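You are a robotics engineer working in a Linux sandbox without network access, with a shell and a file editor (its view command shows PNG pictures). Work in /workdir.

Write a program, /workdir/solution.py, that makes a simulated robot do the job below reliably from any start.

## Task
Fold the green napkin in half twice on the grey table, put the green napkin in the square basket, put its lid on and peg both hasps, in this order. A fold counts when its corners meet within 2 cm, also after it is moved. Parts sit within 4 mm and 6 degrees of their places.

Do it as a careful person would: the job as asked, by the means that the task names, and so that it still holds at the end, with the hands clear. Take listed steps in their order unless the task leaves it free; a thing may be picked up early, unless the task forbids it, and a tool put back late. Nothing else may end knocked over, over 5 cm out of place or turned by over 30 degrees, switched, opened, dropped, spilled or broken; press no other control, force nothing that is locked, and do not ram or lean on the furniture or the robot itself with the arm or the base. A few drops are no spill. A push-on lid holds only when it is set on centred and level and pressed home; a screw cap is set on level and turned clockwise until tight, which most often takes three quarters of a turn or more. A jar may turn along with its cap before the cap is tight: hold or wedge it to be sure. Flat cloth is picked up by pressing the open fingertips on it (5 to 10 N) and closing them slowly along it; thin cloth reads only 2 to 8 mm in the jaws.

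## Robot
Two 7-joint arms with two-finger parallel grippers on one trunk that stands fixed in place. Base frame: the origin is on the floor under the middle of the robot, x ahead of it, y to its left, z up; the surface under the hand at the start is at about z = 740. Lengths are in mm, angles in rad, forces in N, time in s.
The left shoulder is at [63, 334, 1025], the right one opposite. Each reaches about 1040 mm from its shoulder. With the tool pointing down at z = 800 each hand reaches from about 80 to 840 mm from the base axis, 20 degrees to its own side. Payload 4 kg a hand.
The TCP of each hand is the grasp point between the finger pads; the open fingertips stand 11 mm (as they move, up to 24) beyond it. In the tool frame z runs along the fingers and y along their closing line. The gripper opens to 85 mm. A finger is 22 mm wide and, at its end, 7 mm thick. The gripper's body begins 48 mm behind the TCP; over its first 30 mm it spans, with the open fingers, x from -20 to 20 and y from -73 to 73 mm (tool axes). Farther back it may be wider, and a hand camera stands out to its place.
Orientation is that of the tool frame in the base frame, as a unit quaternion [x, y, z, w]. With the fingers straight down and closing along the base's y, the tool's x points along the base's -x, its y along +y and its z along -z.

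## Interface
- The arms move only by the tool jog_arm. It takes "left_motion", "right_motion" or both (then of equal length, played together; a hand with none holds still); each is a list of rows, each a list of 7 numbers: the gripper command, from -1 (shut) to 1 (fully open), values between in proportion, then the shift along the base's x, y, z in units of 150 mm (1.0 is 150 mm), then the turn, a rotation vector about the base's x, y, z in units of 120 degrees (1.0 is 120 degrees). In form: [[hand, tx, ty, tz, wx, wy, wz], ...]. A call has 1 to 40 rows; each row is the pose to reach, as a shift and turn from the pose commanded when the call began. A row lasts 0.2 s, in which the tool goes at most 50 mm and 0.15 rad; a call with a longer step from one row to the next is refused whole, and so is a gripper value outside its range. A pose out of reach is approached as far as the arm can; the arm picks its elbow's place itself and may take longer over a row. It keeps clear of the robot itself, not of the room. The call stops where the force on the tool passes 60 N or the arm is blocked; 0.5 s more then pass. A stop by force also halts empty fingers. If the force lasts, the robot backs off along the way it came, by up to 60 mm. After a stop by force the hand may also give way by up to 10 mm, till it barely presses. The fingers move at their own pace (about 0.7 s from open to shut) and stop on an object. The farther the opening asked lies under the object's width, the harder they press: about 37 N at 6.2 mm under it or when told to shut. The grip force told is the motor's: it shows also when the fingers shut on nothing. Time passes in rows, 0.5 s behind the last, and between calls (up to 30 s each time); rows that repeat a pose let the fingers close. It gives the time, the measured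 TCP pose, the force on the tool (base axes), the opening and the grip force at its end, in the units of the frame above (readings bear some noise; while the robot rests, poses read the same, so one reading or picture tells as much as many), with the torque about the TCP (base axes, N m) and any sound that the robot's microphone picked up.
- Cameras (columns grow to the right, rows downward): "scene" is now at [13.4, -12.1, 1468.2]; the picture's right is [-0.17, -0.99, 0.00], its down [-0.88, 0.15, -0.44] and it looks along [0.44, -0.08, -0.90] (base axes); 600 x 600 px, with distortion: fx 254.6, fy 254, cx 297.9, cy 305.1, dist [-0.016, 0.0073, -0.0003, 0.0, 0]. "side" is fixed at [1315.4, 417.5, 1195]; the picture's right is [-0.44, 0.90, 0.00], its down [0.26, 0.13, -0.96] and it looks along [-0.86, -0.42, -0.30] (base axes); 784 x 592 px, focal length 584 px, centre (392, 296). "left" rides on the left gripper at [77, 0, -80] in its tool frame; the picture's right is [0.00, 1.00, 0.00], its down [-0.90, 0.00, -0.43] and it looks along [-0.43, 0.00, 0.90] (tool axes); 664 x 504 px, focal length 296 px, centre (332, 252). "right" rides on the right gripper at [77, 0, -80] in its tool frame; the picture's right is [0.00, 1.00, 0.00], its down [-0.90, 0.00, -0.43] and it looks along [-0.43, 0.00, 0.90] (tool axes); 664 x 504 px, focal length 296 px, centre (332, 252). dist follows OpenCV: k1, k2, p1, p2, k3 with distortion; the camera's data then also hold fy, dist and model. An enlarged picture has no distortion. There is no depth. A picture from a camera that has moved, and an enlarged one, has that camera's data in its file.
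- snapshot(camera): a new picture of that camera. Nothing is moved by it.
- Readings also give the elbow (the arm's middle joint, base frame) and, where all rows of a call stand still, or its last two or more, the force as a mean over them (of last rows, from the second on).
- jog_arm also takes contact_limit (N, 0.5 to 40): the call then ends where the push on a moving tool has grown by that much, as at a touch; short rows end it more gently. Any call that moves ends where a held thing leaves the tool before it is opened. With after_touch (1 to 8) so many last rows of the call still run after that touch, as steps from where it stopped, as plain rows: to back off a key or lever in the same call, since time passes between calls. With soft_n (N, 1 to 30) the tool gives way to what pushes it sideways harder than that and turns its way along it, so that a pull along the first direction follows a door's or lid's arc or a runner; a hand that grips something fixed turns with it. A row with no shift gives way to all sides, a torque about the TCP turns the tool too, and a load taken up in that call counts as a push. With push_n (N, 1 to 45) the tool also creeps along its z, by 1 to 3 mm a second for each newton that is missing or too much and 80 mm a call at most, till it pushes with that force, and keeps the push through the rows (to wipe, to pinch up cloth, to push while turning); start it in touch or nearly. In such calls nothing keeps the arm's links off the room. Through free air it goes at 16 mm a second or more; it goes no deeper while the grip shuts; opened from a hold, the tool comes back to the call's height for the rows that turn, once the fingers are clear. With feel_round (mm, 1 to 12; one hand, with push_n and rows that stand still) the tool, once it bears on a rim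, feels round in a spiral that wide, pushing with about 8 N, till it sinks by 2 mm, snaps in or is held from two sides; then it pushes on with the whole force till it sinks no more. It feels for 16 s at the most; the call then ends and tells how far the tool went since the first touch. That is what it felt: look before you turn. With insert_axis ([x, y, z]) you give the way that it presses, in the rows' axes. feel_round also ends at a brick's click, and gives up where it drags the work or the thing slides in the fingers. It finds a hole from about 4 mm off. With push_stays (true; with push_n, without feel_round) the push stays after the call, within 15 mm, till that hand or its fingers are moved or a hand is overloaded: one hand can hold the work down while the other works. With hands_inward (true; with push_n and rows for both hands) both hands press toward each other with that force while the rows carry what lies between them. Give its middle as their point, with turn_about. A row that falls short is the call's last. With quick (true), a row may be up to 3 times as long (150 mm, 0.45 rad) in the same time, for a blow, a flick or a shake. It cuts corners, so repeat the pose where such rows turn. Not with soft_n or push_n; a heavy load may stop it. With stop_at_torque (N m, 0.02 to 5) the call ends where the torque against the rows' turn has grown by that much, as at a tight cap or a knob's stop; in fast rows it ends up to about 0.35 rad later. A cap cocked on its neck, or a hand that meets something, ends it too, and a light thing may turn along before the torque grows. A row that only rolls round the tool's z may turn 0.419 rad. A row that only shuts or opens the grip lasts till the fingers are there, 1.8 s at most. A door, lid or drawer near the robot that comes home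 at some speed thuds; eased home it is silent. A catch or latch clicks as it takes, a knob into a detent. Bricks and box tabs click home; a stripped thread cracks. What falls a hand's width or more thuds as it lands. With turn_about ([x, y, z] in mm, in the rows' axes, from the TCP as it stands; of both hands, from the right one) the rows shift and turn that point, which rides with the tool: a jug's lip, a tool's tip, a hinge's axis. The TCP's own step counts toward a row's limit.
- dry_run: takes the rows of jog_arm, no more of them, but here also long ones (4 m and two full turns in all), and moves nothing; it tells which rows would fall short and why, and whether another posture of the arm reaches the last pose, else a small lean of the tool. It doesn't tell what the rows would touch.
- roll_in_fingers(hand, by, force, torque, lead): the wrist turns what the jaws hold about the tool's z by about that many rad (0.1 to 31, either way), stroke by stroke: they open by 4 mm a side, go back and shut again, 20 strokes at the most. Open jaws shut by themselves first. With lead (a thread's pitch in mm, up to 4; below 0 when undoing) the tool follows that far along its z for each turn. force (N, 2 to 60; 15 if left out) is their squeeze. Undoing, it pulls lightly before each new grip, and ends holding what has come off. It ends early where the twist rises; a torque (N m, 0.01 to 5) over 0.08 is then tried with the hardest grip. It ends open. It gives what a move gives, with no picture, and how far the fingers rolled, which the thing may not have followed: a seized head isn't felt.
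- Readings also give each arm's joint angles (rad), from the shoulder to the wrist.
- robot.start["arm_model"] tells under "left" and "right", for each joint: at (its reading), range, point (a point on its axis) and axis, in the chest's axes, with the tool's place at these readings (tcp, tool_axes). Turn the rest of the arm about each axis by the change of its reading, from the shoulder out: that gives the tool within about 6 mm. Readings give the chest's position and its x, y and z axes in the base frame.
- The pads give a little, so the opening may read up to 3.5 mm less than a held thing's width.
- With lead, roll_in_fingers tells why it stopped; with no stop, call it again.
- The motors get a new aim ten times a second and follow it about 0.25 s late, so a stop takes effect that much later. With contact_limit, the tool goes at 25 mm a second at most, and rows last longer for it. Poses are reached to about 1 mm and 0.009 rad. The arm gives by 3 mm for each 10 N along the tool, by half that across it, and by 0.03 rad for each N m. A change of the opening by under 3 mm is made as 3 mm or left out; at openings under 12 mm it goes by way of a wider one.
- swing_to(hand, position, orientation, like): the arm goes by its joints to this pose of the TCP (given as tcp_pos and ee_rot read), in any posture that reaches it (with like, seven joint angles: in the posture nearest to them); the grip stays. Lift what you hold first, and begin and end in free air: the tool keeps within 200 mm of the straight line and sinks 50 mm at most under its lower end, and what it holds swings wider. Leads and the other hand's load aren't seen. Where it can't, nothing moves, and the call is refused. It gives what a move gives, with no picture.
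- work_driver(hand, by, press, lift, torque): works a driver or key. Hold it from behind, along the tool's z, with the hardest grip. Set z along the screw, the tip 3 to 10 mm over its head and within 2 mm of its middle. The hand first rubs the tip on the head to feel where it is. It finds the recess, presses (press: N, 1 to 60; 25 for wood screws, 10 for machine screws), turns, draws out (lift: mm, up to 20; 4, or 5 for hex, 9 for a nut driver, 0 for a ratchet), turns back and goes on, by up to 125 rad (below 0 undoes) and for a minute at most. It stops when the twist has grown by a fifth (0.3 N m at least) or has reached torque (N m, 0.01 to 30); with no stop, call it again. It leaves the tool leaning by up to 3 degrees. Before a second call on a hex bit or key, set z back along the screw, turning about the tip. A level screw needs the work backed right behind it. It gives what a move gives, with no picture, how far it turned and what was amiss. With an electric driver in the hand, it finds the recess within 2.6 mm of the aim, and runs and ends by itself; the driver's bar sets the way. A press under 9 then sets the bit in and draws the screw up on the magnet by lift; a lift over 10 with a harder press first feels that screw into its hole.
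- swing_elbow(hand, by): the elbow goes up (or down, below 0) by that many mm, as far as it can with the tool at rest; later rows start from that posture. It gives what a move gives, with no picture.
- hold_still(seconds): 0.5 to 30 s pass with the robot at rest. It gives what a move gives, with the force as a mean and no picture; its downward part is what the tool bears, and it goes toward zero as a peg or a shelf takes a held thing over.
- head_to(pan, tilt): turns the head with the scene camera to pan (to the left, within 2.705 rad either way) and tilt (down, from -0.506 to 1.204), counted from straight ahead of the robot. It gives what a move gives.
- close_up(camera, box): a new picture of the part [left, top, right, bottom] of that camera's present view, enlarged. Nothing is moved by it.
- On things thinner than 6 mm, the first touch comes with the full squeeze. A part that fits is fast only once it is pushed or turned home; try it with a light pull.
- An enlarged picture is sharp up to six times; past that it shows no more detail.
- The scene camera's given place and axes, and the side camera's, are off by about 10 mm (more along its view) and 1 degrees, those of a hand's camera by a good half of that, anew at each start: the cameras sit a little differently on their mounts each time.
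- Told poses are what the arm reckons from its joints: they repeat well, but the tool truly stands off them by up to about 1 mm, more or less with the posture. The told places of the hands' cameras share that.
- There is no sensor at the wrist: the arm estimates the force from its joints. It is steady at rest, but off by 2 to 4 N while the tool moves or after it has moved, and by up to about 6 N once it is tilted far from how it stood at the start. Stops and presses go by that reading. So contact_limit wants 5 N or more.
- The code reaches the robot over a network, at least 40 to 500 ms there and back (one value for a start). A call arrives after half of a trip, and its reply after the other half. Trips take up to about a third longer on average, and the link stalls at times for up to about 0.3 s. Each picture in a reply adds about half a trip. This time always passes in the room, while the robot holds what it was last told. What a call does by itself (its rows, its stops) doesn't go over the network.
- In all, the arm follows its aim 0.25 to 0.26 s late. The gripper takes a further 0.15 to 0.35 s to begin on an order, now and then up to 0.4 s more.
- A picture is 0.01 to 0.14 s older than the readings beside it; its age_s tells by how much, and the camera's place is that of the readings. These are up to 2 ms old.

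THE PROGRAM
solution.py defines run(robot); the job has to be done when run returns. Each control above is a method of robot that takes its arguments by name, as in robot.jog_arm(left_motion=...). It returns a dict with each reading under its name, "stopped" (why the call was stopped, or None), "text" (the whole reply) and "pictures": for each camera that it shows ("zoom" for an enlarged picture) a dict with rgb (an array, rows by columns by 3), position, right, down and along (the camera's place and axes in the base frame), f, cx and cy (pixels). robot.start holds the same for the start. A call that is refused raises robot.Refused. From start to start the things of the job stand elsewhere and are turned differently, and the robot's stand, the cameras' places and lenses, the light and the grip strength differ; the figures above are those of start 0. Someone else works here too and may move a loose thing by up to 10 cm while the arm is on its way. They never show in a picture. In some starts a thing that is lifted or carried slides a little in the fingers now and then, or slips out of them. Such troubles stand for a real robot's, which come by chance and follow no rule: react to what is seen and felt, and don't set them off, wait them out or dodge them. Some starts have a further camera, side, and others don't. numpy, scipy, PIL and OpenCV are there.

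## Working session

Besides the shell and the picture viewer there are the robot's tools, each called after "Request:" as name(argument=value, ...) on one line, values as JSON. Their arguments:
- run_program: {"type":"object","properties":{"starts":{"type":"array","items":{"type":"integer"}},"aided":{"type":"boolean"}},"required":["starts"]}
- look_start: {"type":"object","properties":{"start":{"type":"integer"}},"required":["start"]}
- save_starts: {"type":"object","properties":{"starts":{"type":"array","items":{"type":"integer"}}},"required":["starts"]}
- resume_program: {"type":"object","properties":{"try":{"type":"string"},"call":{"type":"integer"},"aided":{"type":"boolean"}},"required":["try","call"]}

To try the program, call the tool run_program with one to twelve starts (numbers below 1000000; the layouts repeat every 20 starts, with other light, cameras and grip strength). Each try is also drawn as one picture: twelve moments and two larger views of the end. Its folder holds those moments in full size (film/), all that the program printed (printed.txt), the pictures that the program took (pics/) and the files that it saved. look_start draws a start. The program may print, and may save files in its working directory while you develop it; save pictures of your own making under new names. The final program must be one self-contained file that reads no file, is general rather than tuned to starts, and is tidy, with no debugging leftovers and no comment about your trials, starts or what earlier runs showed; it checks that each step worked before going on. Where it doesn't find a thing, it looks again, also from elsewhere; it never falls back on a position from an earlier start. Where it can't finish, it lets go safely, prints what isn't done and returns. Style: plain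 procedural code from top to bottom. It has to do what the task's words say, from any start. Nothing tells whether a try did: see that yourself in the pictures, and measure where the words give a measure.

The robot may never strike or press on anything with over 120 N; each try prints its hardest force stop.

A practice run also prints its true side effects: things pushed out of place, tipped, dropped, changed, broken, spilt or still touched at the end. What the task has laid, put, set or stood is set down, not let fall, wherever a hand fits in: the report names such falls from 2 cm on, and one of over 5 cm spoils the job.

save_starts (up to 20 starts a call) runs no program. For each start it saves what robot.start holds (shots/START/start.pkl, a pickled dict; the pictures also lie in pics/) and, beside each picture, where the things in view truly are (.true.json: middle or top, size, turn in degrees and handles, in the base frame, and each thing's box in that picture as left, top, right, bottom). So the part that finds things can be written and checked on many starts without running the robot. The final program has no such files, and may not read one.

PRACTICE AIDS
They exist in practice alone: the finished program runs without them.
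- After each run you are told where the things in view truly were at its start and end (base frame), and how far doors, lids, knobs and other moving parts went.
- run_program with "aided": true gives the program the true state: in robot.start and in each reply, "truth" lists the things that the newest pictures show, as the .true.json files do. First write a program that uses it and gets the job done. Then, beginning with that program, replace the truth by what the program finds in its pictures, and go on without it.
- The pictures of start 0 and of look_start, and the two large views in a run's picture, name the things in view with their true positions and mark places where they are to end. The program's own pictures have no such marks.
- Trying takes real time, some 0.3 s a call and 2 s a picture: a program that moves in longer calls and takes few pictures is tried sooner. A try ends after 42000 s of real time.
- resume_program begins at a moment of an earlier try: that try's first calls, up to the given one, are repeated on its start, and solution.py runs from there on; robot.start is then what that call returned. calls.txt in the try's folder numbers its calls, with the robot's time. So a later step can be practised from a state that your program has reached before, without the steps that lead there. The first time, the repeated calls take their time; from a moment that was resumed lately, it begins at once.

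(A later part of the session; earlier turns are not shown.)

```bash
cd /workdir; cat tools/lg.sh; W=200 tools/lg.sh 046 "FIX|missing|FLAT|SURVEY" 4 24 44 64 9 29 49 69 10 0 8 12 | head -150
```

```text
#!/bin/bash
# lg.sh run pattern starts... : compact log lines
r=$1; p=$2; shift 2
for s in "$@"; do echo "== $s"; grep -E "$p" runs/${r}_start$s/log.txt | sed -E 's/,74[012]\]/]/g; s/stopped stopped in row [0-9]+ /STOP /; s/; the commanded.*//; s/wall=[0-9]+ //' | cut -c1-${W:-175}; done
== 4
 118 FLAT missing [1,1,2,14,-1,1,5,-1] sides [349,349,351,345] skew 2 [[687,281],[687,-69],[336,-68],[338,278]] [15,15]
 118 FIX ('cross', 37)
 132 FLAT missing [1,1,5,18,-1,-1,3,0] sides [349,349,349,351] skew -0 [[676,289],[678,-59],[329,-63],[326,288]] [15,15]
 132 FIX ('edge', 30, 40, 16)
 164 FLAT missing [2,1,3,18,-1,-1,7,-1] sides [341,349,349,349] skew 6 [[648,310],[671,-38],[323,-62],[307,287]] [15,15]
 164 FIX ('ridge', 66, 44)
 187 FLAT missing [3,0,2,16,0,0,2,-2] sides [328,350,352,335] skew 10 [[635,318],[660,-31],[308,-44],[307,291]] [15,15]
 187 FIX ('rub', 24)
 197 FLAT missing [3,0,1,14,0,0,1,-2] sides [327,350,352,335] skew 11 [[634,318],[660,-31],[308,-44],[308,291]] [15,15]
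 197 FIX ('cross', 50)
 212 FLAT missing [2,0,2,26,0,0,2,-1] sides [340,350,352,347] skew 0 [[637,319],[660,-31],[308,-46],[297,300]] [15,15]
 212 FIX ('stretch', 22)
 223 FLAT missing [2,0,1,22,0,0,2,-1] sides [340,350,352,346] skew 1 [[637,318],[660,-31],[308,-46],[297,300]] [15,15]
 223 FIX ('cross', 37)
 237 FLAT missing [1,1,5,23,-1,0,4,4] sides [350,346,348,352] skew -3 [[635,321],[650,-24],[302,-41],[286,310]] [15,15]
 237 FIX ('edge', 30, 40, 16)
 290 FLAT missing [1,0,1,16,0,1,0,-1] sides [349,351,352,348] skew 3 [[726,293],[713,-58],[362,-46],[376,302]] [15,15]
 290 FIX ('ridge', 66, 44)
 313 FLAT missing [2,0,1,18,1,0,1,-3] sides [321,352,351,334] skew 13 [[703,311],[699,-41],[349,-22],[382,310]] [15,15]
 313 FIX ('rub', 24)
 324 FLAT missing [3,0,2,15,2,0,0,-1] sides [321,353,351,335] skew 15 [[704,311],[699,-42],[349,-23],[383,310]] [15,15]
 324 FIX ('cross', 50)
== 24
 160 FLAT missing [1,0,3,15,1,0,5,-1] sides [344,349,343,348] skew 0 [[691,281],[691,-67],[348,-69],[347,280]] [15,15]
 160 FIX ('edge', 30, 40, 16)
 191 FLAT missing [1,0,3,18,1,0,9,-1] sides [336,350,345,349] skew 7 [[667,300],[686,-49],[342,-68],[332,281]] [15,15]
 228 FLAT missing [0,4,1,15,2,0,2,-1] sides [351,348,350,351] skew 1 [[712,269],[724,-79],[374,-93],[361,258]] [15,15]
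 228 FIX ('ridge', 66, 44)
 288 FLAT missing [-1,3,1,14,3,0,1,-1] sides [351,351,350,349] skew 2 [[717,271],[719,-80],[369,-82],[366,267]] [15,15]
 288 FIX ('rub', 24)
 302 FLAT missing [-1,3,1,14,3,1,2,-1] sides [349,351,350,349] skew 3 [[717,271],[718,-80],[368,-82],[368,267]] [15,15]
 302 FIX ('cross', 50)
 321 FLAT missing [0,1,3,26,1,0,0,-1] sides [350,353,349,351] skew -1 [[707,280],[710,-74],[360,-75],[357,276]] [15,15]
 321 FIX ('stretch', 22)
 336 FLAT missing [-1,1,2,22,1,0,1,0] sides [350,352,349,350] skew 0 [[708,279],[710,-73],[361,-74],[358,275]] [15,15]
 336 FIX ('cross', 37)
 355 FLAT missing [-1,0,2,23,1,0,0,-1] sides [351,353,350,353] skew -3 [[699,288],[701,-64],[352,-66],[347,287]] [15,15]
 355 FIX ('edge', 30, 40, 16)
== 44
 131 FLAT missing [2,1,3,4,1,1,5,-1] sides [349,349,348,350] skew -1 [[647,293],[662,-56],[313,-70],[299,279]] [15,15]
== 64
 133 FLAT missing [1,1,3,15,1,0,7,-1] sides [344,352,350,345] skew 6 [[694,278],[688,-74],[338,-65],[350,279]] [15,15]
 133 FIX ('rub', 24)
 145 FLAT missing [1,1,3,15,1,0,6,-1] sides [344,352,350,345] skew 6 [[694,278],[688,-74],[338,-65],[350,279]] [15,15]
 145 FIX ('cross', 50)
 161 FLAT missing [0,0,5,27,0,0,1,-1] sides [349,351,349,351] skew 2 [[691,282],[680,-69],[331,-59],[342,291]] [15,15]
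 161 FIX ('stretch', 22)
 172 FLAT missing [0,1,5,29,1,0,1,-1] sides [349,351,349,351] skew 2 [[691,282],[680,-69],[331,-59],[342,291]] [15,15]
 172 FIX ('cross', 37)
 188 FLAT missing [1,1,5,25,0,0,1,-1] sides [350,351,349,352] skew 1 [[683,291],[671,-60],[322,-50],[333,303]] [15,15]
 188 FIX ('edge', 30, 40, 16)
 222 FLAT missing [0,1,4,15,0,0,4,-1] sides [348,352,348,351] skew 1 [[658,312],[668,-40],[320,-50],[310,301]] [15,15]
 222 FIX ('ridge', 66, 44)
 251 FLAT missing [4,0,2,18,1,0,-1,2] sides [334,349,351,334] skew 3 [[638,322],[651,-27],[300,-27],[304,307]] [15,15]
 251 FIX ('rub', 24)
 264 FLAT missing [4,0,2,16,0,0,1,2] sides [334,349,351,333] skew 4 [[638,322],[651,-27],[300,-27],[304,306]] [15,15]
 264 FIX ('cross', 50)
 280 FLAT missing [3,1,2,26,1,0,0,2] sides [341,349,351,345] skew -3 [[638,322],[651,-26],[300,-30],[297,315]] [15,15]
 280 FIX ('stretch', 22)
 292 FLAT missing [3,0,3,19,0,0,-1,2] sides [342,349,352,342] skew -2 [[638,322],[651,-26],[300,-30],[296,312]] [15,15]
 292 FIX ('cross', 37)
 309 FLAT missing [2,1,6,23,1,0,-1,5] sides [349,346,349,350] skew -5 [[636,324],[645,-22],[295,-30],[286,320]] [15,15]
 309 FIX ('edge', 30, 40, 16)
 342 FLAT missing [2,0,2,18,0,0,-2,1] sides [341,349,350,348] skew 3 [[636,326],[644,-23],[294,-28],[295,320]] [15,15]
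 342 FIX ('ridge', 66, 44)
== 9
 120 FLAT missing [0,0,2,16,1,2,6,0] sides [350,351,350,346] skew 2 [[700,251],[713,-100],[364,-112],[351,234]] [15,15]
 120 FIX ('cross', 50)
 136 FLAT missing [0,0,4,25,1,2,3,0] sides [350,349,349,350] skew 2 [[692,257],[705,-92],[356,-107],[342,243]] [15,15]
 136 FIX ('stretch', 22)
 148 FLAT missing [0,0,4,21,1,2,4,0] sides [350,350,349,350] skew 2 [[692,257],[705,-92],[356,-107],[342,243]] [15,15]
 148 FIX ('cross', 37)
 165 FLAT missing [-1,0,4,23,1,1,3,0] sides [350,350,349,351] skew 0 [[681,267],[695,-82],[346,-97],[331,254]] [15,15]
 165 FIX ('edge', 30, 40, 16)
 197 FLAT missing [0,0,3,21,1,1,8,-1] sides [342,350,348,347] skew 6 [[655,283],[690,-65],[344,-99],[315,246]] [15,15]
 228 FLAT missing [1,1,2,15,4,1,1,0] sides [348,349,352,350] skew -0 [[707,244],[709,-104],[357,-105],[359,245]] [15,15]
 228 FIX ('ridge', 66, 44)
 283 FLAT missing [10,2,2,17,6,1,0,-1] sides [343,350,352,348] skew -1 [[711,226],[709,-124],[358,-116],[368,231]] [15,15]
 283 FIX ('rub', 24)
 296 FLAT missing [9,2,2,15,6,1,1,0] sides [343,350,352,346] skew -0 [[711,226],[709,-124],[358,-116],[368,230]] [15,15]
 296 FIX ('cross', 50)
 313 FLAT missing [3,1,3,23,2,0,1,0] sides [349,351,351,351] skew -1 [[709,232],[703,-120],[353,-111],[360,239]] [15,15]
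 313 FIX ('stretch', 22)
 325 FLAT missing [3,1,2,18,3,1,1,-1] sides [349,351,351,349] skew -1 [[709,231],[704,-120],[353,-111],[360,237]] [15,15]
 325 FIX ('cross', 37)
 341 FLAT missing [2,1,3,23,2,1,2,0] sides [350,351,351,352] skew -3 [[702,239],[697,-112],[346,-104],[352,247]] [15,15]
 341 FIX ('edge', 30, 40, 16)
 380 FLAT missing [2,1,2,20,2,1,5,0] sides [342,352,351,347] skew 4 [[676,259],[693,-93],[342,-105],[335,241]] [15,15]
 380 FIX ('ridge', 66, 44)
== 29
 140 FLAT missing [7,4,3,3,12,0,-1,0] sides [338,344,350,346] skew -3 [[680,229],[685,-114],[335,-113],[342,233]] [15,15]
 198 FLAT missing [3,2,3,3,6,0,-2,0] sides [349,351,353,350] skew -3 [[686,230],[691,-120],[339,-122],[336,228]] [15,15]
 231 FLAT missing [2,3,9,3,-1,-1,4,0] sides [350,353,347,345] skew -13 [[709,208],[690,-144],[344,-114],[359,230]] [15,-15]
== 49
 127 FLAT missing [0,1,2,1,0,2,5,0] sides [351,350,352,347] skew 4 [[704,244],[706,-105],[354,-109],[353,238]] [15,15]
== 69
 216 FLAT missing [14,2,3,5,1,-1,1,0] sides [352,348,345,349] skew -1 [[697,219],[680,-129],[335,-115],[345,234]] [15,-15]
 216 FIX ('edge', 30, 40, 16)
 238 FLAT missing [18,2,2,6,-1,-1,2,0] sides [351,339,348,348] skew -6 [[702,232],[700,-107],[352,-107],[350,241]] [15,-15]
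 238 FIX ('ridge', 66, 44)
 257 FLAT missing [18,3,2,6,-3,-1,1,-1] sides [343,326,349,351] skew -7 [[713,231],[711,-95],[362,-97],[371,253]] [15,-15]
 257 FIX ('rub', 24)
 273 FLAT missing [14,3,2,6,-2,-1,1,0] sides [343,321,349,350] skew -10 [[713,226],[711,-95],[362,-97],[371,253]] [15,-15]
 273 FIX ('cross', 50)
 294 FLAT missing [25,3,2,5,-3,-1,1,0] sides [354,336,348,350] skew 2 [[724,238],[710,-98],[362,-96],[370,254]] [15,-15]
 294 FIX ('stretch', 22)
 310 FLAT missing [21,3,2,5,-3,-1,1,0] sides [351,335,348,350] skew -0 [[721,236],[710,-98],[362,-96],[370,254]] [15,-15]
 310 FIX ('cross', 37)
 330 FLAT missing [22,3,3,5,-2,-1,1,0] sides [353,344,347,348] skew 3 [[728,243],[711,-101],[364,-91],[375,257]] [15,-15]
 330 FIX ('edge', 30, 40, 16)
 352 FLAT missing [18,3,2,5,-2,-1,1,1] sides [352,333,348,348] skew -5 [[729,253],[729,-80],[381,-85],[378,263]] [15,-15]
 352 FIX ('ridge', 66, 44)
== 10
 153 FLAT missing [2,18,1,-1,6,-1,-1,0] sides [349,352,349,347] skew 3 [[694,213],[715,-139],[367,-160],[346,186]] [-15,-15]
 153 FIX ('ridge', 66, 44)
 174 FLAT missing [2,19,2,-1,3,-2,0,0] sides [349,332,328,349] skew 16 [[709,194],[718,-139],[392,-178],[361,170]] [-15,-15]
 174 FIX ('rub', 24)
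 191 FLAT missing [2,15,1,-1,3,-2,-1,0] sides [349,332,325,349] skew 19 [[709,194],[715,-138],[393,-178],[361,170]] [-15,-15]
 191 FIX ('cross', 50)
 211 FLAT missing [2,26,1,-1,3,-2,-1,0] sides [349,342,333,349] skew 6 [[709,194],[724,-147],[392,-178],[361,170]] [-15,-15]
 211 FIX ('stretch', 22)
 228 FLAT missing [2,27,2,-1,3,-2,-1,0] sides [349,340,331,349] skew 10 [[709,195],[721,-145],[392,-178],[361,170]] [-15,-15]
 228 FIX ('cross', 37)
 248 FLAT missing [2,26,1,0,2,-1,-1,0] sides [349,349,341,348] skew 1 [[709,198],[732,-150],[392,-178],[361,169]] [-15,-15]
 248 FIX ('edge', 30, 40, 16)
 277 FLAT missing [2,30,2,-1,4,-2,0,0] sides [349,351,329,349] skew 10 [[712,195],[727,-155],[399,-184],[365,163]] [-15,-15]
 277 FIX ('ridge', 66, 44)
 298 FLAT missing [3,19,2,0,2,-2,0,0] sides [350,326,339,350] skew 11 [[725,176],[740,-150],[403,-190],[376,159]] [-15,-15]
 298 FIX ('rub', 24)
 342 FLAT missing [2,23,1,1,1,-1,2,0] sides [348,349,346,346] skew 2 [[695,206],[695,-143],[349,-144],[347,202]] [-15,-15]
 342 FIX ('cross', 50)
 363 FLAT missing [2,27,1,0,1,-1,-1,0] sides [351,353,350,349] skew 0 [[706,199],[705,-155],[355,-152],[355,197]] [-15,-15]
 363 FIX ('stretch', 22)
 379 FLAT missing [3,30,1,0,1,-1,-1,0] sides [351,352,351,349] skew 0 [[706,199],[707,-153],[355,-152],[355,197]] [-15,-15]
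 379 FIX ('cross', 37)
== 0
 120 FLAT missing [0,0,3,16,1,1,5,-1] sides [350,349,349,351] skew 0 [[676,215],[686,-134],[337,-145],[327,206]] [15,15]
 120 FIX ('rub', 24)
 130 FLAT missing [1,0,3,15,1,1,4,0] sides [349,349,349,349] skew 2 [[677,215],[686,-134],[338,-144],[328,205]] [15,15]
 130 FIX ('cross', 50)
 145 FLAT missing [1,0,5,19,1,2,5,0] sides [349,347,348,350] skew 2 [[670,222],[678,-125],[330,-136],[321,214]] [15,15]
 145 FIX ('stretch', 22)
 155 FLAT missing [1,0,6,18,2,2,5,0] sides [349,348,348,350] skew 2 [[670,222],[678,-125],[330,-137],[321,213]] [15,15]
 155 FIX ('cross', 37)
 169 FLAT missing [0,1,6,16,1,2,4,-1] sides [350,348,349,352] skew -0 [[661,231],[670,-116],[321,-128],[310,223]] [15,15]
 169 FIX ('edge', 30, 40, 16)
 196 FLAT missing [1,0,5,22,0,2,7,1] sides [344,344,350,346] skew 5 [[634,248],[658,-96],[309,-122],[291,224]] [15,15]
 196 FIX ('ridge', 66, 44)
 246 FLAT missing [1,-1,3,4,1,1,0,0] sides [350,351,352,350] skew 2 [[713,214],[713,-136],[361,-136],[364,214]] [15,15]
```

```bash
cd /workdir; cat prog/d_cloth.py; cat prog/dbg.py
```

```text
# ---------------------------------------------------------------- handling cloth

def two_hands(left, right):
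    """A hold: the middle of two fingertip places, their span and their line from right to left. The cameras face outward."""
    return dict(hands=HANDS, middle=(left + right) / 2, span=length(left - right), line=nearest(heading(left - right), np.pi / 2, 2 * np.pi), turned=["right"])


def one_hand(hand, spot, yaw):
    return dict(hands=(hand,), middle=spot, span=0, line=yaw, turned=[])


def poses_of(hold, z, lean=(0, 0), width=None, **changes):
    """Each hand's pose in a hold, with its fingertips at the height z."""
    hold = {**hold, **changes}
    poses = {}
    for hand in hold["hands"]:
        out = SIDE[hand] * unit(hold["line"]) * (hold["span"] > 0)
        rot = tool(hold["line"] + np.pi * (hand in hold["turned"]), lean + 0.03 * out)
        poses[hand] = pose(hand, at(hold["middle"] + hold["span"] / 2 * out, z), rot) + (width,)
    return poses


def carry(robot, steps, **options):
    return move(robot, cloth=True, **{hand: [poses[hand] for poses in steps] for hand in steps[0]}, **options)


def bring(robot, hold, z, middle, line, top, lean=(0, 0)):
    """Lifts the held cloth from z to top while it turns and goes to its new place."""
    carry(robot, [poses_of(hold, z + (top - z) * rise, s * np.array(lean), middle=hold["middle"] + s * (middle - hold["middle"]),
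                           line=hold["line"] + s * (line - hold["line"])) for s, rise in ((0.25, 0.4), (0.5, 0.75), (0.75, 1), (1, 1))])
    hold.update(middle=middle, line=line)


def stroke(robot, hold, rows, **options):
    """Both hands alike: rows of a shift from where they stand and an opening."""
    return play(robot, {h: [(where(h) + shift, facing(h), width) for shift, width in rows] for h in hold["hands"]}, cloth=True, **options)


def shortening(width):
    """How much the fingertips draw back at this opening."""
    return 57.15 - np.sqrt(57.15 ** 2 - (width / 2 - 5) ** 2)


def holds_cloth(hold):
    return min(map(gap, hold["hands"])) > 1.3


def let_go(robot, hold):
    """Lowers whatever is held to the table, opens and rises."""
    move(robot, cloth=True, **{h: [pose(h, at(tip_of(h), TABLE_Z + 22), tool(yaw_of(h))), (None, None, 50), (None,), pose(h, at(tip_of(h), 860), tool(yaw_of(h)))]
                               for h in hold["hands"]})


def pinch(robot, hold, width, level=TABLE_Z):
    """Presses the open fingertips on the cloth, gathers a ridge between them and takes hold of it."""
    steps = [poses_of(hold, z, width=width) for z in (level + 90, level + 4 - shortening(width))]
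    if carry(robot, steps) or any(length(where(hand) - goal[0]) > 25 for hand, goal in steps[1].items()):
        stroke(robot, hold, [(40 * UP, width), (80 * UP, width)])
        return False
    stroke(robot, hold, [(0 * UP, w) for w in np.r_[[width] * 4, np.linspace(width, 14, int((width - 14) / 6) + 1)]], push_n=9)
    stroke(robot, hold, [(8 * UP, 17)])
    stroke(robot, hold, [(0 * UP, 0)])
    if max(map(gap, hold["hands"])) > 9:
        note(robot.hold_still(seconds=1))
    rep('PINCH')  #D
    if not holds_cloth(hold):
        let_go(robot, hold)
        return False
    return True


def set_free(robot, hand):
    """Opens a little and draws the fingers back along themselves, so that the cloth stays as it lies."""
    back = -45 * facing(hand).apply(UP)
    move(robot, speed=120, **{hand: [(None, None, 22), (None,), (where(hand) + back,), pose(hand, tip_of(hand) + back + 50 * UP, tool(yaw_of(hand)))]})


# ---------------------------------------------------------------- spreading the napkin

def survey(robot, aside=0.0):
    """The napkin's outline as both hands see it from above the lane, and their pictures."""
    for shift in [(0, aside)] * 3 + [(150, 0), (0, -200), (0, 200), (-120, 0)]:
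        centre = np.array([480, scene["lane"]]) + shift
        for hand in HANDS:
            stand_ready(robot, hand)
        move(robot, **{h: [pose(h, at(centre + (0, SIDE[h] * 130), 1026), tool(SIDE[h] * np.pi / 2)) + (50,)] for h in HANDS})
        views = {hand: photo(robot, hand) for hand in HANDS}
        cloth, other = np.zeros((2, 661, 661), bool)
        for hand, half in (("left", np.s_[:, 330:]), ("right", np.s_[:, :330])):
            red, blue = tints(views[hand], centre, 330, LID_Z)
            other[half] = (opened(is_tan(red, blue), 14) | opened(is_red(red, blue), 6))[half]
            cloth[half] = cloth_in(views[hand], centre, 330, TABLE_Z + 1)[half]
        if any(np.abs(patch[:, 1] - scene["lane"]).min() < 185 and patch[:, 0].max() > scene["near"] for patch in patches(other, centre)):
            log('INTRUDER')  #D
            clear_lane(robot)
            continue
        rims = patches(opened(cloth, 1), centre)
        if rims and area(rims[0]) > 0.1 * NAPKIN ** 2:
            return rims[0], views
    raise Failed("the napkin is not in sight")


def sides_of(rim, liking):
    """Pairs of the outline's tips with the way out across them, the likeliest edge of the napkin first."""
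    tips = cv2.approxPolyDP(cv2.convexHull(rim.astype(np.float32)), 8, True)[:, 0]
    sides = []
    for i, j in zip(*np.triu_indices(len(tips), 1)):
        a, b = sorted((tips[i], tips[j]), key=lambda tip: -tip[1])
        way = unit(heading(a - b) + np.pi / 2)
        way *= np.sign(way @ (a - rim.mean(0)))
        bulge = ((rim - a) @ way).max()
        dent = -min(0, *(inside(rim, point) for point in np.linspace(a, b, 12)))
        crooked = [np.mean([abs(inside(rim, tip - s * way)) for s in (25, 50, 75, 100, 125)]) for tip in (a, b)]
        score = min(length(a - b), NAPKIN - 14) - 1.2 * bulge - 0.6 * dent - 1.5 * np.minimum(crooked, 25).sum() + dice.normal(0, 6)
        score = a @ unit(0.95) + b @ unit(-0.95) if liking is None else score + liking(way)
        if 150 < length(a - b) < NAPKIN + 31:
            sides.append((score, a, b, way, max(crooked) + bulge < 14))
    return [side[1:] for side in sorted(sides, key=lambda side: -side[0])]


def pinch_spots(rim, line, footprint):
    """For each hand the places that it reaches with both fingers on the cloth and clear of the basket and the lid."""
    origin, axes = rim.mean(0), axes_of(line)
    cloth = cv2.fillPoly(np.zeros((601, 601), np.uint8), [np.round((rim - origin) @ axes.T + 300)[:, ::-1].astype(np.int32)], 1)
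    blocked = paint(cloth.shape, [(polygon - origin) @ axes.T + 300 for polygon in outlines(scene["lid"]) + outlines(scene["basket"])])
    fits = cv2.erode(cloth, np.ones(footprint, np.uint8)) > cv2.dilate(blocked, np.ones((75, 135), np.uint8))
    spots = origin + (np.argwhere(fits) - 300) @ axes
    return {h: spots[(spots[:, 0] > scene["near"] + 32) & (np.abs(length(spots - SHOULDER[h][:2]) - 488) < 224)] for h in HANDS}


def edge_hold(rim, liking):
    """A hold on the two ends of an edge, and whether that edge will face ahead (1) or back (-1)."""
    for a, b, way, clean in sides_of(rim, liking):
        spots = pinch_spots(rim, heading(a - b), (27, 75) if clean else (17, 65))
        if not all(map(len, spots.values())):
            continue
        for tips in sorted([(a, b), (b, a)], key=lambda tips: (tips[1] - tips[0]) @ (0.6 * np.sign(way[1]), 1)):
            found = np.array([spots[hand][length(spots[hand] - tip).argmin()] for hand, tip in zip(HANDS, tips)])
            hold = two_hands(*found)
            inward = {h for h, spot in zip(HANDS, found) if np.pi / 2 + SIDE[h] * (hold["line"] - np.pi / 2 - bearing(h, spot)) > 2.7}
            hold["turned"] = inward ^ {"right"}
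            if length(found - tips).max() < 105 and hold["span"] > (190 if inward else 130) and np.sin(hold["line"]) > -0.35:
                return hold, np.sign(way @ unit(hold["line"] - np.pi / 2))
    return None


def tip_hold(rim, way, footprint=(17, 65)):
    """A hold for one hand on the cloth's farthest part along way, and whether that faces ahead or back."""
    spots = pinch_spots(rim, np.pi / 2, footprint)
    for hand in HANDS[::1 if rim.mean(0)[1] + 100 * way[1] > 0 else -1]:
        if len(spots[hand]):
            hold = one_hand(hand, spots[hand][np.argmax(spots[hand] @ way)], np.pi / 2)
            return dict(hold, turned=["right"]), np.sign(way[0])
    return None


def away_from_fold(rim):
    """The way in from the outline's longest side, which in a doubled napkin is likely its fold."""
    tips = cv2.approxPolyDP(cv2.convexHull(rim.astype(np.float32)), 15, True)[:, 0]
    i = length(tips - np.roll(tips, 1, 0)).argmax()
    way = unit(heading(tips[i] - tips[i - 1]) + np.pi / 2)
    return way * np.sign(way @ (rim.mean(0) - tips[i]))


def draw_out(robot, hold, ahead, z):
    """Hangs the held napkin up, pulls its edge taut and draws it out flat along the lane."""
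    lane, near = scene["lane"], scene["near"]
    start, end = (235, 635) if ahead > 0 else (max(near + 495, 780), max(near + 95, 355))
    if ahead > 0 and not hold["span"]:
        start, end = start + 90, end + 90
    hold["span"] *= 0.98
    carry(robot, [poses_of(hold, z)])
    bring(robot, hold, z, np.array([start, lane]), np.pi / 2, 1090)
    if hold["span"]:
        carry(robot, [poses_of(hold, 1090, span=345)], contact_limit=5)
        hold["span"] = length(tip_of("left") - tip_of("right")) - 5
    path = ((start + ahead * 45, 1055), (start + ahead * 125, 1010), (end, 770), (end, 760), (end - ahead * 18, 745))
    carry(robot, [poses_of(hold, z, middle=np.array([x, lane])) for x, z in path], speed=200)
    rep('laid')  #D
    rows = [(0, 0)] * 3 + [(w / 2, w) for w in (14, 23, 32, 41, 50)] + [(40, 50), (55, 50), (70, 50)]
    stroke(robot, hold, [(np.array([ahead * x, 0, 0]), w) for x, w in rows], push_n=6)
    stroke(robot, hold, [(25 * UP, 50), (60 * UP, 50)])


def spread(robot, hold, ahead):
    log('HOLD', hold['hands'], J(hold['middle']), 'span %.0f line %.2f' % (hold['span'], hold['line']), hold['turned'], ahead)  #D
    for idle in set(HANDS) - set(hold["hands"]):
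        step_aside(robot, idle)
    if not pinch(robot, hold, 50):
        return False
    draw_out(robot, hold, ahead, 800)
    return True


def turn_out(robot, corner, way):
    """Lifts a ridge along the diagonal behind a corner that is tucked under, which lets it spring open."""
    hand = "left" if corner[1] > scene["lane"] else "right"
    back, width, lift = V['fix'][V['fixes'] % len(V['fix'])]; V['fixes'] += 1; log('FIX', back, width, lift)  #D
    hold = one_hand(hand, corner + back * unit(way), nearest(way, bearing(hand, corner), np.pi))
    if pinch(robot, hold, width):
        carry(robot, [poses_of(hold, TABLE_Z + lift, middle=hold["middle"] + 25 * unit(way))])
        see(robot, 'fix', hand)  #D
        let_go(robot, hold)
    move(robot, **{hand: [pose(hand, at((480, scene["lane"] + SIDE[hand] * 130), 950), tool(yaw_of(hand)))]})


def four_sided(rim):
    """The corners of the outline if it is about the square of the whole napkin, else None."""
    corners = corners_of(rim)
    sides = length(corners - np.roll(corners, 1, 0)) - NAPKIN
    stray = max(abs(inside(rim, point)) for i in range(4) for point in np.linspace(corners[i - 1], corners[i], 21)[3:-3])
    log('SHAPE area %.2f' % (area(rim) / NAPKIN ** 2), J(sides), 'stray %.0f' % stray, truth('napkin'))  #D
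    return corners if np.abs(sides).max() < 24 and stray < 10 else None


def read_pattern(views, corners):
    """By the checks: where the napkin's corners and the middles of its edges belong, and how its pattern lies."""
    spots = np.r_[CORNERS, (CORNERS + np.roll(CORNERS, -1, 0)) / 2]
    guesses = np.r_[corners, (corners + np.roll(corners, -1, 0)) / 2]
    readings = []
    for pattern in CORNERS * CHECK_SHIFT:
        places = np.array([on_pattern(views["left" if spot[1] > 0 else "right"], guess, lie_of(corners), spot * NAPKIN / 2, pattern, TABLE_Z + 2)[0]
                           for guess, spot in zip(guesses, spots)])
        readings.append((np.abs(places - guesses).sum(), places[:4], places[4:], pattern))
    return min(readings, key=lambda reading: reading[0])[1:]


def toward(way, bonus):
    return lambda out: bonus * (out @ way > 0.8)


def flatten(robot, liking):
    """Spreads the napkin till it lies flat with its corners out. Gives its corners, its edges' middles and its pattern."""
    shares, turned, smooth = [], False, True
    for _ in range(30):
        if now['t'] > V['limit']: raise Failed('time')  #D
        rim, views = survey(robot)
        outline = four_sided(rim)
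        if outline is not None:
            corners, middles, pattern = read_pattern(views, outline)
            missing = np.array([-inside(rim, point) for point in np.r_[corners, middles]])
            sides = length(corners - np.roll(corners, 1, 0))
            skew = length(corners[0] - corners[2]) - length(corners[1] - corners[3])
            log('FLAT missing', J(missing), 'sides', J(sides), 'skew %.0f' % skew, J(corners), J(pattern))  #D
            if np.abs(missing[4:]).max() < 8 and missing[:4].max() > 9:
                i = missing[:4].argmax()
                turn_out(robot, corners[i], heading(corners[i - 2] - corners[i]))
                liking, smooth = toward(-CORNERS[i] * (1, 0), 200), False
                continue
            if smooth and np.abs(missing).max() < 9:
                if skew < -3 and not turned:
                    liking, turned = toward((0, 1 if scene["lane"] < 0 else -1), 200), True
                elif sides.min() > NAPKIN - 15 and np.abs(corners[:, 1] - scene["lane"]).max() < 212:
                    return corners, middles, pattern
        shares.append(area(rim) / NAPKIN ** 2)
        plan = None
        if len(shares) >= 3 and max(shares[-3:]) < 0.58 and min(shares[-2:]) > 0.37:
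            plan, shares = tip_hold(rim, away_from_fold(rim), (71, 111)), []
        plan = plan or edge_hold(rim, liking) or tip_hold(rim, unit(dice.uniform(-np.pi, np.pi)))
        if plan and spread(robot, *plan):
            liking, smooth = toward((plan[1], 0), -70), True
        elif plan and (liking or len(shares) > 1):
            liking = toward(plan[1] * unit(plan[0]["line"] - np.pi / 2), -100)
    raise Failed("the napkin would not lie flat")


import time, pickle
LOG = open('log.txt', 'w'); T0 = time.time(); NPIC = [0]; TAG = ['']; V = {}
def log(*a): print('%4.0f' % now['t'], *a, file=LOG, flush=True)
def J(a, n=0): return str((np.round(np.array(a, float), n) if n else np.round(np.array(a, float)).astype(int)).tolist()).replace(' ', '')
def truth(name):
    T = [t for t in now.get('truth', []) if t['name'] in ('green ' + name, 'plaited ' + name, 'basket ' + name)]
    return 'T ' + ' '.join(J(t['own_corners']) + ' top%d' % (t['top_z'] - 740) if name == 'napkin' else J(t['centre']) + ' %d/%d' % (nearest(t['yaw'] + 90, 0, 180), t['tilt']) for t in T)
def meet(lie=0):
    T = [t for t in now.get('truth', []) if t['name'] == 'green napkin']
    if not T: return ''
    c = np.array(T[0]['own_corners'], float); d = length(c[:, None] - c).max(); d2 = length(c[:, None, :2] - c[:, :2]).max()
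    if 'order' in V: c = c[V['order']]
    return 'MEET %.0f/%.0f D%s CBA ' % (d, d2, J(c[0])) + ' '.join(J([*(axes_of(lie) @ (p - c[0])[:2]), p[2] - c[0][2]]) for p in c[1:])
def set_order(corners):
    T = [t for t in now.get('truth', []) if t['name'] == 'green napkin']
    if T: V['order'] = [int(length(np.array(T[0]['own_corners'])[:, :2] - corners[i]).argmin()) for i in (3, 0, 1, 2)]
def rep(tag, hands=HANDS):
    log(tag, 'wall=%.0f' % (time.time() - T0), ' | '.join('%s %s F%s w%.1f g%.0f q7 %.1f' % (h[0], J(where(h), 1), J(now[h + '_contact_force']), gap(h), now[h + '_grasp_force'], now[h + '_joint angles'][6]) for h in hands))
def keep(pic, hand):
    NPIC[0] += 1; name = 'p%02d_%s_%s' % (NPIC[0], hand, TAG[0] or __import__('sys')._getframe(2).f_code.co_name); TAG[0] = ''
    cv2.imwrite(name + '.jpg', pic['rgb'][..., ::-1], [1, 95])
    pickle.dump((dict(corrected({k: v for k, v in pic.items() if k != 'rgb'}, camera[hand]['error']), white=camera[hand]['white']), dict(now), dict(scene)), open(name + '.pkl', 'wb'))
def see(robot, tag, hand='right'):
    if 'truth' not in robot.start: return
    TAG[0] = tag; photo(robot, hand); log('##', tag, 'p%d' % NPIC[0], '%.1f/%.1f' % (gap('left'), gap('right')), truth('peg' if 'hole' in tag else 'napkin'))
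def short(state, stopped, options):
    for h in state:
        e = length(where(h) - state[h][0]), (facing(h) * state[h][1].inv()).magnitude()
        if not stopped and (e[0] > 9 or e[1] > 0.05) and 'push_n' not in options: log('SHORT', h, np.round(e, 2), J(state[h][0]), now[h + '_joint angles'], __import__('sys')._getframe(2).f_code.co_name)
LAYOUTS = {0: [413, -354, 1079, 376, 18, 1059, 13, -12, 1468], 1: [478, -259, 996, 441, 132, 1071, 14, -8, 1472], 2: [470, -561, 1019, 376, 0, 1042, 3, -18, 1466], 3: [498, -382, 1021, 535, 97, 1003, 27, -9, 1486], 4: [519, -430, 1044, 454, 75, 1024, 10, -3, 1469], 5: [508, -530, 1034, 376, 10, 992, 28, -19, 1490], 6: [480, -518, 1078, 374, 41, 1059, 18, -14, 1477], 7: [492, -569, 1017, 376, -10, 1035, 20, -22, 1481], 8: [461, -473, 1084, 375, 21, 1009, 18, -15, 1477], 9: [420, -345, 1087, 541, 48, 1092, 22, -10, 1481], 10: [500, -373, 1010, 455, 67, 1073, 9, -16, 1470], 11: [472, -270, 1027, 520, 159, 1024, 10, -10, 1470], 12: [496, -223, 1001, 525, 142, 1033, 24, -6, 1482], 13: [472, -344, 1054, 375, 28, 1035, 15, -9, 1474], 14: [469, -370, 1079, 376, 27, 1017, 9, -13, 1470], 15: [434, -327, 1078, 376, 18, 1005, 16, -11, 1475], 16: [490, -236, 993, 502, 209, 1035, 10, -1, 1468], 17: [462, -286, 1014, 436, 146, 1094, 6, -4, 1466], 18: [486, -243, 1025, 436, 145, 1094, 15, -3, 1474], 19: [407, -477, 1099, 543, -27, 1060, 26, -7, 1486], 20: [474, -410, 1015, 458, 44, 1000, 13, -16, 1473], 24: [464, -284, 1082, 457, 56, 1012, 26, -5, 1485], 26: [483, -404, 1053, 375, -28, 1098, 9, -12, 1470], 28: [463, -423, 1014, 454, 76, 1031, 11, -14, 1471], 29: [466, -281, 1046, 450, 97, 1098, 20, -11, 1478], 30: [481, -356, 1016, 536, 86, 1002, 20, -16, 1478], 32: [526, -263, 992, 437, 143, 1077, 18, -3, 1476], 33: [432, -329, 1053, 374, 42, 1045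, 21, -11, 1480], 44: [532, -348, 991, 452, 84, 1062, 22, -6, 1480], 46: [416, -352, 1078, 457, 49, 1002, 12, -16, 1473], 49: [430, -332, 1078, 454, 72, 1047, 18, -8, 1477], 53: [467, -277, 1016, 374, 41, 1016, 35, -10, 1498], 64: [517, -355, 1005, 528, 128, 1005, 26, -6, 1485], 66: [469, -428, 993, 376, 5, 1012, 16, -17, 1476], 69: [472, -413, 1056, 531, 116, 993, 25, -7, 1483], 84: [437, -324, 1082, 539, 74, 1090, 21, -5, 1479], 86: [451, -435, 1067, 542, 40, 1096, 20, -17, 1480], 89: [465, -281, 1070, 374, 35, 1033, 25, -9, 1484]}
def begin(robot):
    v = np.array(list(robot.start['right_tcp_pos']) + list(robot.start['left_tcp_pos']) + list(robot.start['pictures']['scene']['position']))
    k = min(LAYOUTS, key=lambda k: np.abs(v - LAYOUTS[k]).sum())
    V.update(variant(k)); log('layout', k, V)
```

```bash
cd /workdir; W=220 tools/lg.sh 046 "FLAT|FIX|NUDGE|PACKET|BASKET|MEET|HOLD|layout" 44 49 8 12 29 0 | grep -v "^ *0 layout" | cut -c1-230 | head -130
```

```text
== 44
  64 HOLD ('left', 'right') [615,14] span 202 line 1.47 {'right'} 1.0
  99 HOLD ('left', 'right') [505,197] span 309 line 0.01 set() -1.0
 131 FLAT missing [2,1,3,4,1,1,5,-1] sides [349,349,348,350] skew -1 [[647,293],[662,-56],[313,-70],[299,279]] [15,15]
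 160 ROLL angle -0.100 top-under [12,-6] contrast 0.11 MEET 20/20 D[677,271,743] CBA [-5,2,0] [-1,0,1] [12,-8,4]
 171 PACKET share 1.01 contrast 0.11 top [682,267] lie -0.02 tip -3 beyond [7,6] MEET 19/19 D[677,270,743] CBA [-4,3,0] [0,1,1] [11,-8,4]
 199 PACKET share 0.98 contrast 0.12 top [642,-213] lie -0.05 tip 3 beyond [10,4] MEET 13/13 D[654,-213,748] CBA [-6,5,0] [-12,5,0] [-8,1,2]
== 49
  52 HOLD ('left', 'right') [635,-1] span 196 line 1.30 {'right'} 1.0
  89 HOLD ('left', 'right') [499,166] span 300 line 0.09 set() -1.0
 127 FLAT missing [0,1,2,1,0,2,5,0] sides [351,350,352,347] skew 4 [[704,244],[706,-105],[354,-109],[353,238]] [15,15]
 165 ROLL angle -0.100 top-under [13,-2] contrast 0.11 MEET 21/21 D[672,237] CBA [1,3,5] [4,-6,3] [17,-10,5]
 167 ROLL angle -0.124 top-under [13,-3] contrast 0.11 MEET 21/21 D[672,237] CBA [1,3,5] [4,-6,3] [17,-10,5]
 168 ROLL angle -0.143 top-under [14,-4] contrast 0.11 MEET 21/21 D[672,237] CBA [1,3,5] [4,-6,3] [17,-10,5]
 170 ROLL angle -0.158 top-under [14,-5] contrast 0.11 MEET 21/21 D[672,237] CBA [1,3,5] [4,-6,3] [17,-10,5]
 184 PACKET share 1.02 contrast 0.12 top [681,231] lie 0.06 tip -4 beyond [7,10] MEET 21/21 D[672,237] CBA [1,3,5] [4,-6,3] [16,-11,5]
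 213 PACKET share 0.99 contrast 0.13 top [640,-216] lie 0.11 tip 3 beyond [5,8] MEET 9/7 D[646,-212,746] CBA [-5,5,6] [-6,1,6] [-3,-3,6]
== 8
  68 HOLD ('left', 'right') [502,35] span 187 line 1.27 {'right'} 1.0
 100 HOLD ('left', 'right') [512,129] span 287 line -0.05 set() -1.0
 138 HOLD ('left', 'right') [578,51] span 308 line 1.60 {'right'} 1.0
 168 FLAT missing [3,0,2,1,0,1,2,0] sides [350,352,351,352] skew 4 [[688,206],[694,-146],[343,-153],[338,199]] [15,15]
 202 ROLL angle -0.100 top-under [11,-7] contrast 0.11 MEET 17/17 D[677,203] CBA [0,1,0] [3,-3,3] [14,-8,3]
 203 ROLL angle -0.115 top-under [12,-7] contrast 0.11 MEET 17/17 D[677,203] CBA [0,1,0] [3,-3,3] [14,-8,3]
 218 PACKET share 1.03 contrast 0.12 top [686,200] lie 0.01 tip -3 beyond [6,8] MEET 16/16 D[677,203] CBA [0,1,0] [3,-3,3] [13,-8,3]
 251 PACKET share 1.00 contrast 0.13 top [568,-255] lie -0.03 tip 2 beyond [12,5] MEET 13/13 D[582,-253,746] CBA [-10,0,2] [-13,3,2] [-12,-1,4]
 257 NUDGE [6,-1] r [540.3,-286.0,772.2] F[-2,2,4] w12.0 g0 q7 0.5
 261 PACKET share 1.01 contrast 0.13 top [573,-256] lie -0.05 tip 2 beyond [12,5] MEET 13/13 D[587,-254,746] CBA [-10,-1,1] [-13,2,2] [-12,-2,3]
 267 NUDGE [6,-1] r [546.3,-286.3,772.2] F[-3,1,4] w12.0 g0 q7 0.5
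 272 PACKET share 1.00 contrast 0.13 top [579,-258] lie -0.09 tip 3 beyond [13,5] MEET 13/12 D[593,-256,746] CBA [-9,-1,1] [-12,2,2] [-11,-2,3]
 278 NUDGE [7,-2] r [551.4,-287.1,772.1] F[-2,3,5] w12.0 g0 q7 0.4
 282 PACKET share 1.00 contrast 0.13 top [586,-260] lie -0.11 tip 3 beyond [12,6] MEET 13/13 D[600,-258,746] CBA [-9,-1,1] [-13,2,2] [-12,-2,3]
== 12
  91 HOLD ('left', 'right') [619,108] span 177 line 1.31 {'right'} 1.0
 123 HOLD ('left', 'right') [579,254] span 278 line 0.03 set() -1.0
 161 HOLD ('left', 'right') [669,109] span 317 line 1.47 {'right'} 1.0
 192 FLAT missing [7,1,5,7,3,0,1,0] sides [340,347,352,352] skew -1 [[672,319],[690,-27],[339,-42],[332,310]] [15,15]
 228 ROLL angle -0.100 top-under [10,-6] contrast 0.11 MEET 12/11 D[677,323] CBA [-4,1,1] [-1,-3,2] [5,-6,3]
 229 ROLL angle -0.122 top-under [10,-7] contrast 0.11 MEET 11/11 D[677,323] CBA [-4,1,2] [-1,-3,2] [5,-6,3]
 231 ROLL angle -0.139 top-under [11,-7] contrast 0.11 MEET 11/11 D[677,323] CBA [-4,1,2] [-1,-3,2] [5,-6,3]
 244 PACKET share 1.01 contrast 0.12 top [680,321] lie 0.00 tip -4 beyond [4,4] MEET 11/11 D[677,323] CBA [-4,1,2] [-1,-3,3] [5,-6,3]
 275 PACKET share 1.01 contrast 0.13 top [684,-143] lie -0.10 tip 2 beyond [18,4] MEET 21/21 D[702,-145,754] CBA [-11,3,-3] [-21,5,-3] [-20,2,-1]
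 281 NUDGE [12,-3] r [660.9,-173.5,771.9] F[-3,-1,3] w11.8 g0 q7 0.4
 285 PACKET share 1.02 contrast 0.13 top [696,-146] lie -0.12 tip 1 beyond [19,5] MEET 20/20 D[713,-147,753] CBA [-10,2,-2] [-20,5,-3] [-20,2,-1]
 291 NUDGE [13,-3] r [673.3,-175.3,771.9] F[-1,-1,4] w11.8 g0 q7 0.4
 296 PACKET share 1.01 contrast 0.13 top [709,-149] lie -0.17 tip 2 beyond [19,5] MEET 22/22 D[727,-151,753] CBA [-12,2,-2] [-21,5,-3] [-21,2,-1]
 302 NUDGE [13,-4] r [685.2,-176.7,771.8] F[-2,0,4] w11.8 g0 q7 0.3
 307 PACKET share 1.01 contrast 0.13 top [722,-153] lie -0.20 tip 1 beyond [20,5] MEET 22/22 D[740,-154,747] CBA [-10,1,0] [-21,4,2] [-20,0,4]
== 29
  46 HOLD ('left', 'right') [637,3] span 192 line 1.28 {'right'} 1.0
  74 HOLD ('left', 'right') [510,155] span 294 line 0.07 set() -1.0
 110 HOLD ('left', 'right') [644,76] span 313 line 1.64 {'right'} 1.0
 140 FLAT missing [7,4,3,3,12,0,-1,0] sides [338,344,350,346] skew -3 [[680,229],[685,-114],[335,-113],[342,233]] [15,15]
 140 HOLD ('left', 'right') [378,60] span 315 line 1.55 {'right'} -1.0
 168 HOLD ('left', 'right') [651,47] span 316 line 1.59 {'right'} 1.0
 198 FLAT missing [3,2,3,3,6,0,-2,0] sides [349,351,353,350] skew -3 [[686,230],[691,-120],[339,-122],[336,228]] [15,15]
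 198 HOLD ('left', 'right') [515,-82] span 320 line 3.15 {'right', 'left'} -1.0
 231 FLAT missing [2,3,9,3,-1,-1,4,0] sides [350,353,347,345] skew -13 [[709,208],[690,-144],[344,-114],[359,230]] [15,-15]
 263 ROLL angle -0.100 top-under [10,0] contrast 0.11 MEET 20/20 D[674,230] CBA [0,-3,1] [2,7,2] [15,-8,2]
 264 ROLL angle -0.135 top-under [12,-2] contrast 0.11 MEET 21/21 D[674,230] CBA [0,-3,1] [2,7,2] [15,-9,2]
 266 ROLL angle -0.162 top-under [12,-3] contrast 0.11 MEET 21/21 D[674,230] CBA [0,-3,1] [2,7,2] [15,-9,2]
 267 ROLL angle -0.184 top-under [13,-4] contrast 0.11 MEET 21/21 D[674,230] CBA [0,-3,1] [2,7,2] [15,-9,2]
 279 PACKET share 1.01 contrast 0.12 top [682,227] lie 0.02 tip -3 beyond [7,13] MEET 20/20 D[674,230] CBA [0,-3,1] [2,7,2] [15,-8,2]
 284 NUDGE [1,7] l [652.5,199.3,767.4] F[0,0,5] w12.5 g0 q7 -1.1
 288 PACKET share 1.01 contrast 0.12 top [681,233] lie 0.04 tip -3 beyond [7,12] MEET 18/18 D[674,235] CBA [0,-3,1] [2,6,2] [14,-8,2]
 294 NUDGE [0,6] l [653.1,203.9,767.3] F[0,0,6] w12.5 g0 q7 -1.1
 298 PACKET share 1.01 contrast 0.12 top [682,237] lie 0.04 tip -2 beyond [7,12] MEET 17/17 D[675,239] CBA [0,-3,1] [2,7,2] [13,-7,2]
 303 NUDGE [0,6] l [654.0,207.6,767.4] F[-1,-1,5] w12.5 g0 q7 -1.1
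 308 PACKET share 1.01 contrast 0.12 top [682,242] lie 0.06 tip -2 beyond [6,12] MEET 17/17 D[675,243] CBA [0,-3,1] [2,7,2] [14,-6,2]
 335 PACKET share 1.02 contrast 0.13 top [653,-225] lie 0.02 tip 1 beyond [16,8] MEET 22/21 D[666,-227,746] CBA [-1,0,1] [-19,10,3] [-14,5,3]
 340 NUDGE [9,3] r [631.8,-255.3,772.7] F[-2,-2,6] w12.5 g0 q7 0.4
 343 PACKET share 1.00 contrast 0.13 top [662,-223] lie 0.02 tip 1 beyond [16,8] MEET 22/21 D[675,-225,746] CBA [-1,0,0] [-19,10,3] [-13,5,3]
 348 NUDGE [10,2] r [641.4,-253.2,772.4] F[-1,-3,8] w11.6 g0 q7 0.4
 351 PACKET share 1.00 contrast 0.13 top [670,-222] lie 0.01 tip 1 beyond [17,8] MEET 22/22 D[684,-225,746] CBA [-1,1,1] [-18,12,3] [-13,5,4]
 356 NUDGE [11,3] r [649.1,-250.7,772.5] F[-2,-2,7] w11.6 g0 q7 0.4
 360 PACKET share 0.98 contrast 0.13 top [681,-221] lie -0.01 tip 1 beyond [10,9] MEET 20/16 D[684,-224,746] CBA [0,1,2] [-12,11,12] [-4,5,16]
== 0
  60 HOLD ('left', 'right') [627,-14] span 187 line 1.34 {'right'} 1.0
  87 HOLD ('left', 'right') [512,121] span 306 line -0.03 set() -1.0
 120 FLAT missing [0,0,3,16,1,1,5,-1] sides [350,349,349,351] skew 0 [[676,215],[686,-134],[337,-145],[327,206]] [15,15]
 120 FIX ('rub', 24)
 130 FLAT missing [1,0,3,15,1,1,4,0] sides [349,349,349,349] skew 2 [[677,215],[686,-134],[338,-144],[328,205]] [15,15]
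 130 FIX ('cross', 50)
 145 FLAT missing [1,0,5,19,1,2,5,0] sides [349,347,348,350] skew 2 [[670,222],[678,-125],[330,-136],[321,214]] [15,15]
 145 FIX ('stretch', 22)
 155 FLAT missing [1,0,6,18,2,2,5,0] sides [349,348,348,350] skew 2 [[670,222],[678,-125],[330,-137],[321,213]] [15,15]
 155 FIX ('cross', 37)
 169 FLAT missing [0,1,6,16,1,2,4,-1] sides [350,348,349,352] skew -0 [[661,231],[670,-116],[321,-128],[310,223]] [15,15]
 169 FIX ('edge', 30, 40, 16)
 196 FLAT missing [1,0,5,22,0,2,7,1] sides [344,344,350,346] skew 5 [[634,248],[658,-96],[309,-122],[291,224]] [15,15]
 196 FIX ('ridge', 66, 44)
 217 HOLD ('left', 'right') [597,62] span 276 line 1.66 {'right'} 1.0
 246 FLAT missing [1,-1,3,4,1,1,0,0] sides [350,351,352,350] skew 2 [[713,214],[713,-136],[361,-136],[364,214]] [15,15]
 276 ROLL angle -0.100 top-under [9,-16] contrast 0.10 MEET 57/56 D[649,205] CBA [-1,7,0] [-29,-42,3] [14,-19,3]
 288 PACKET share 1.02 contrast 0.10 top [659,190] lie 0.07 tip -6 beyond [3,23] MEET 57/57 D[649,205] CBA [-1,7,0] [-33,-40,3] [13,-20,3]
 294 NUDGE [-4,16] l [626.8,171.2,766.9] F[0,-7,6] w12.0 g0 q7 -1.2
 297 PACKET share 1.02 contrast 0.12 top [651,208] lie 0.12 tip -5 beyond [5,20] MEET 56/56 D[644,220] CBA [-1,8,1] [-33,-38,1] [11,-17,4]
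 303 NUDGE [-2,14] l [621.0,185.2,766.9] F[0,-6,6] w12.4 g0 q7 -1.2
 306 PACKET share 1.02 contrast 0.12 top [646,224] lie 0.16 tip -2 beyond [6,18] MEET 56/56 D[640,233] CBA [-1,8,0] [-34,-37,0] [9,-14,4]
 311 NUDGE [-3,12] l [618.9,197.0,766.9] F[0,-5,6] w12.4 g0 q7 -1.2
 314 PACKET share 1.01 contrast 0.12 top [642,237] lie 0.21 tip -2 beyond [5,17] MEET 55/55 D[637,245] CBA [-1,8,0] [-34,-36,0] [7,-12,5]
 344 PACKET share 1.01 contrast 0.05 top [589,-241] lie 0.19 tip -6 beyond [34,-3] MEET 42/41 D[622,-241,753] CBA [-6,3,-2] [-40,-9,7] [-12,-28,8]
```

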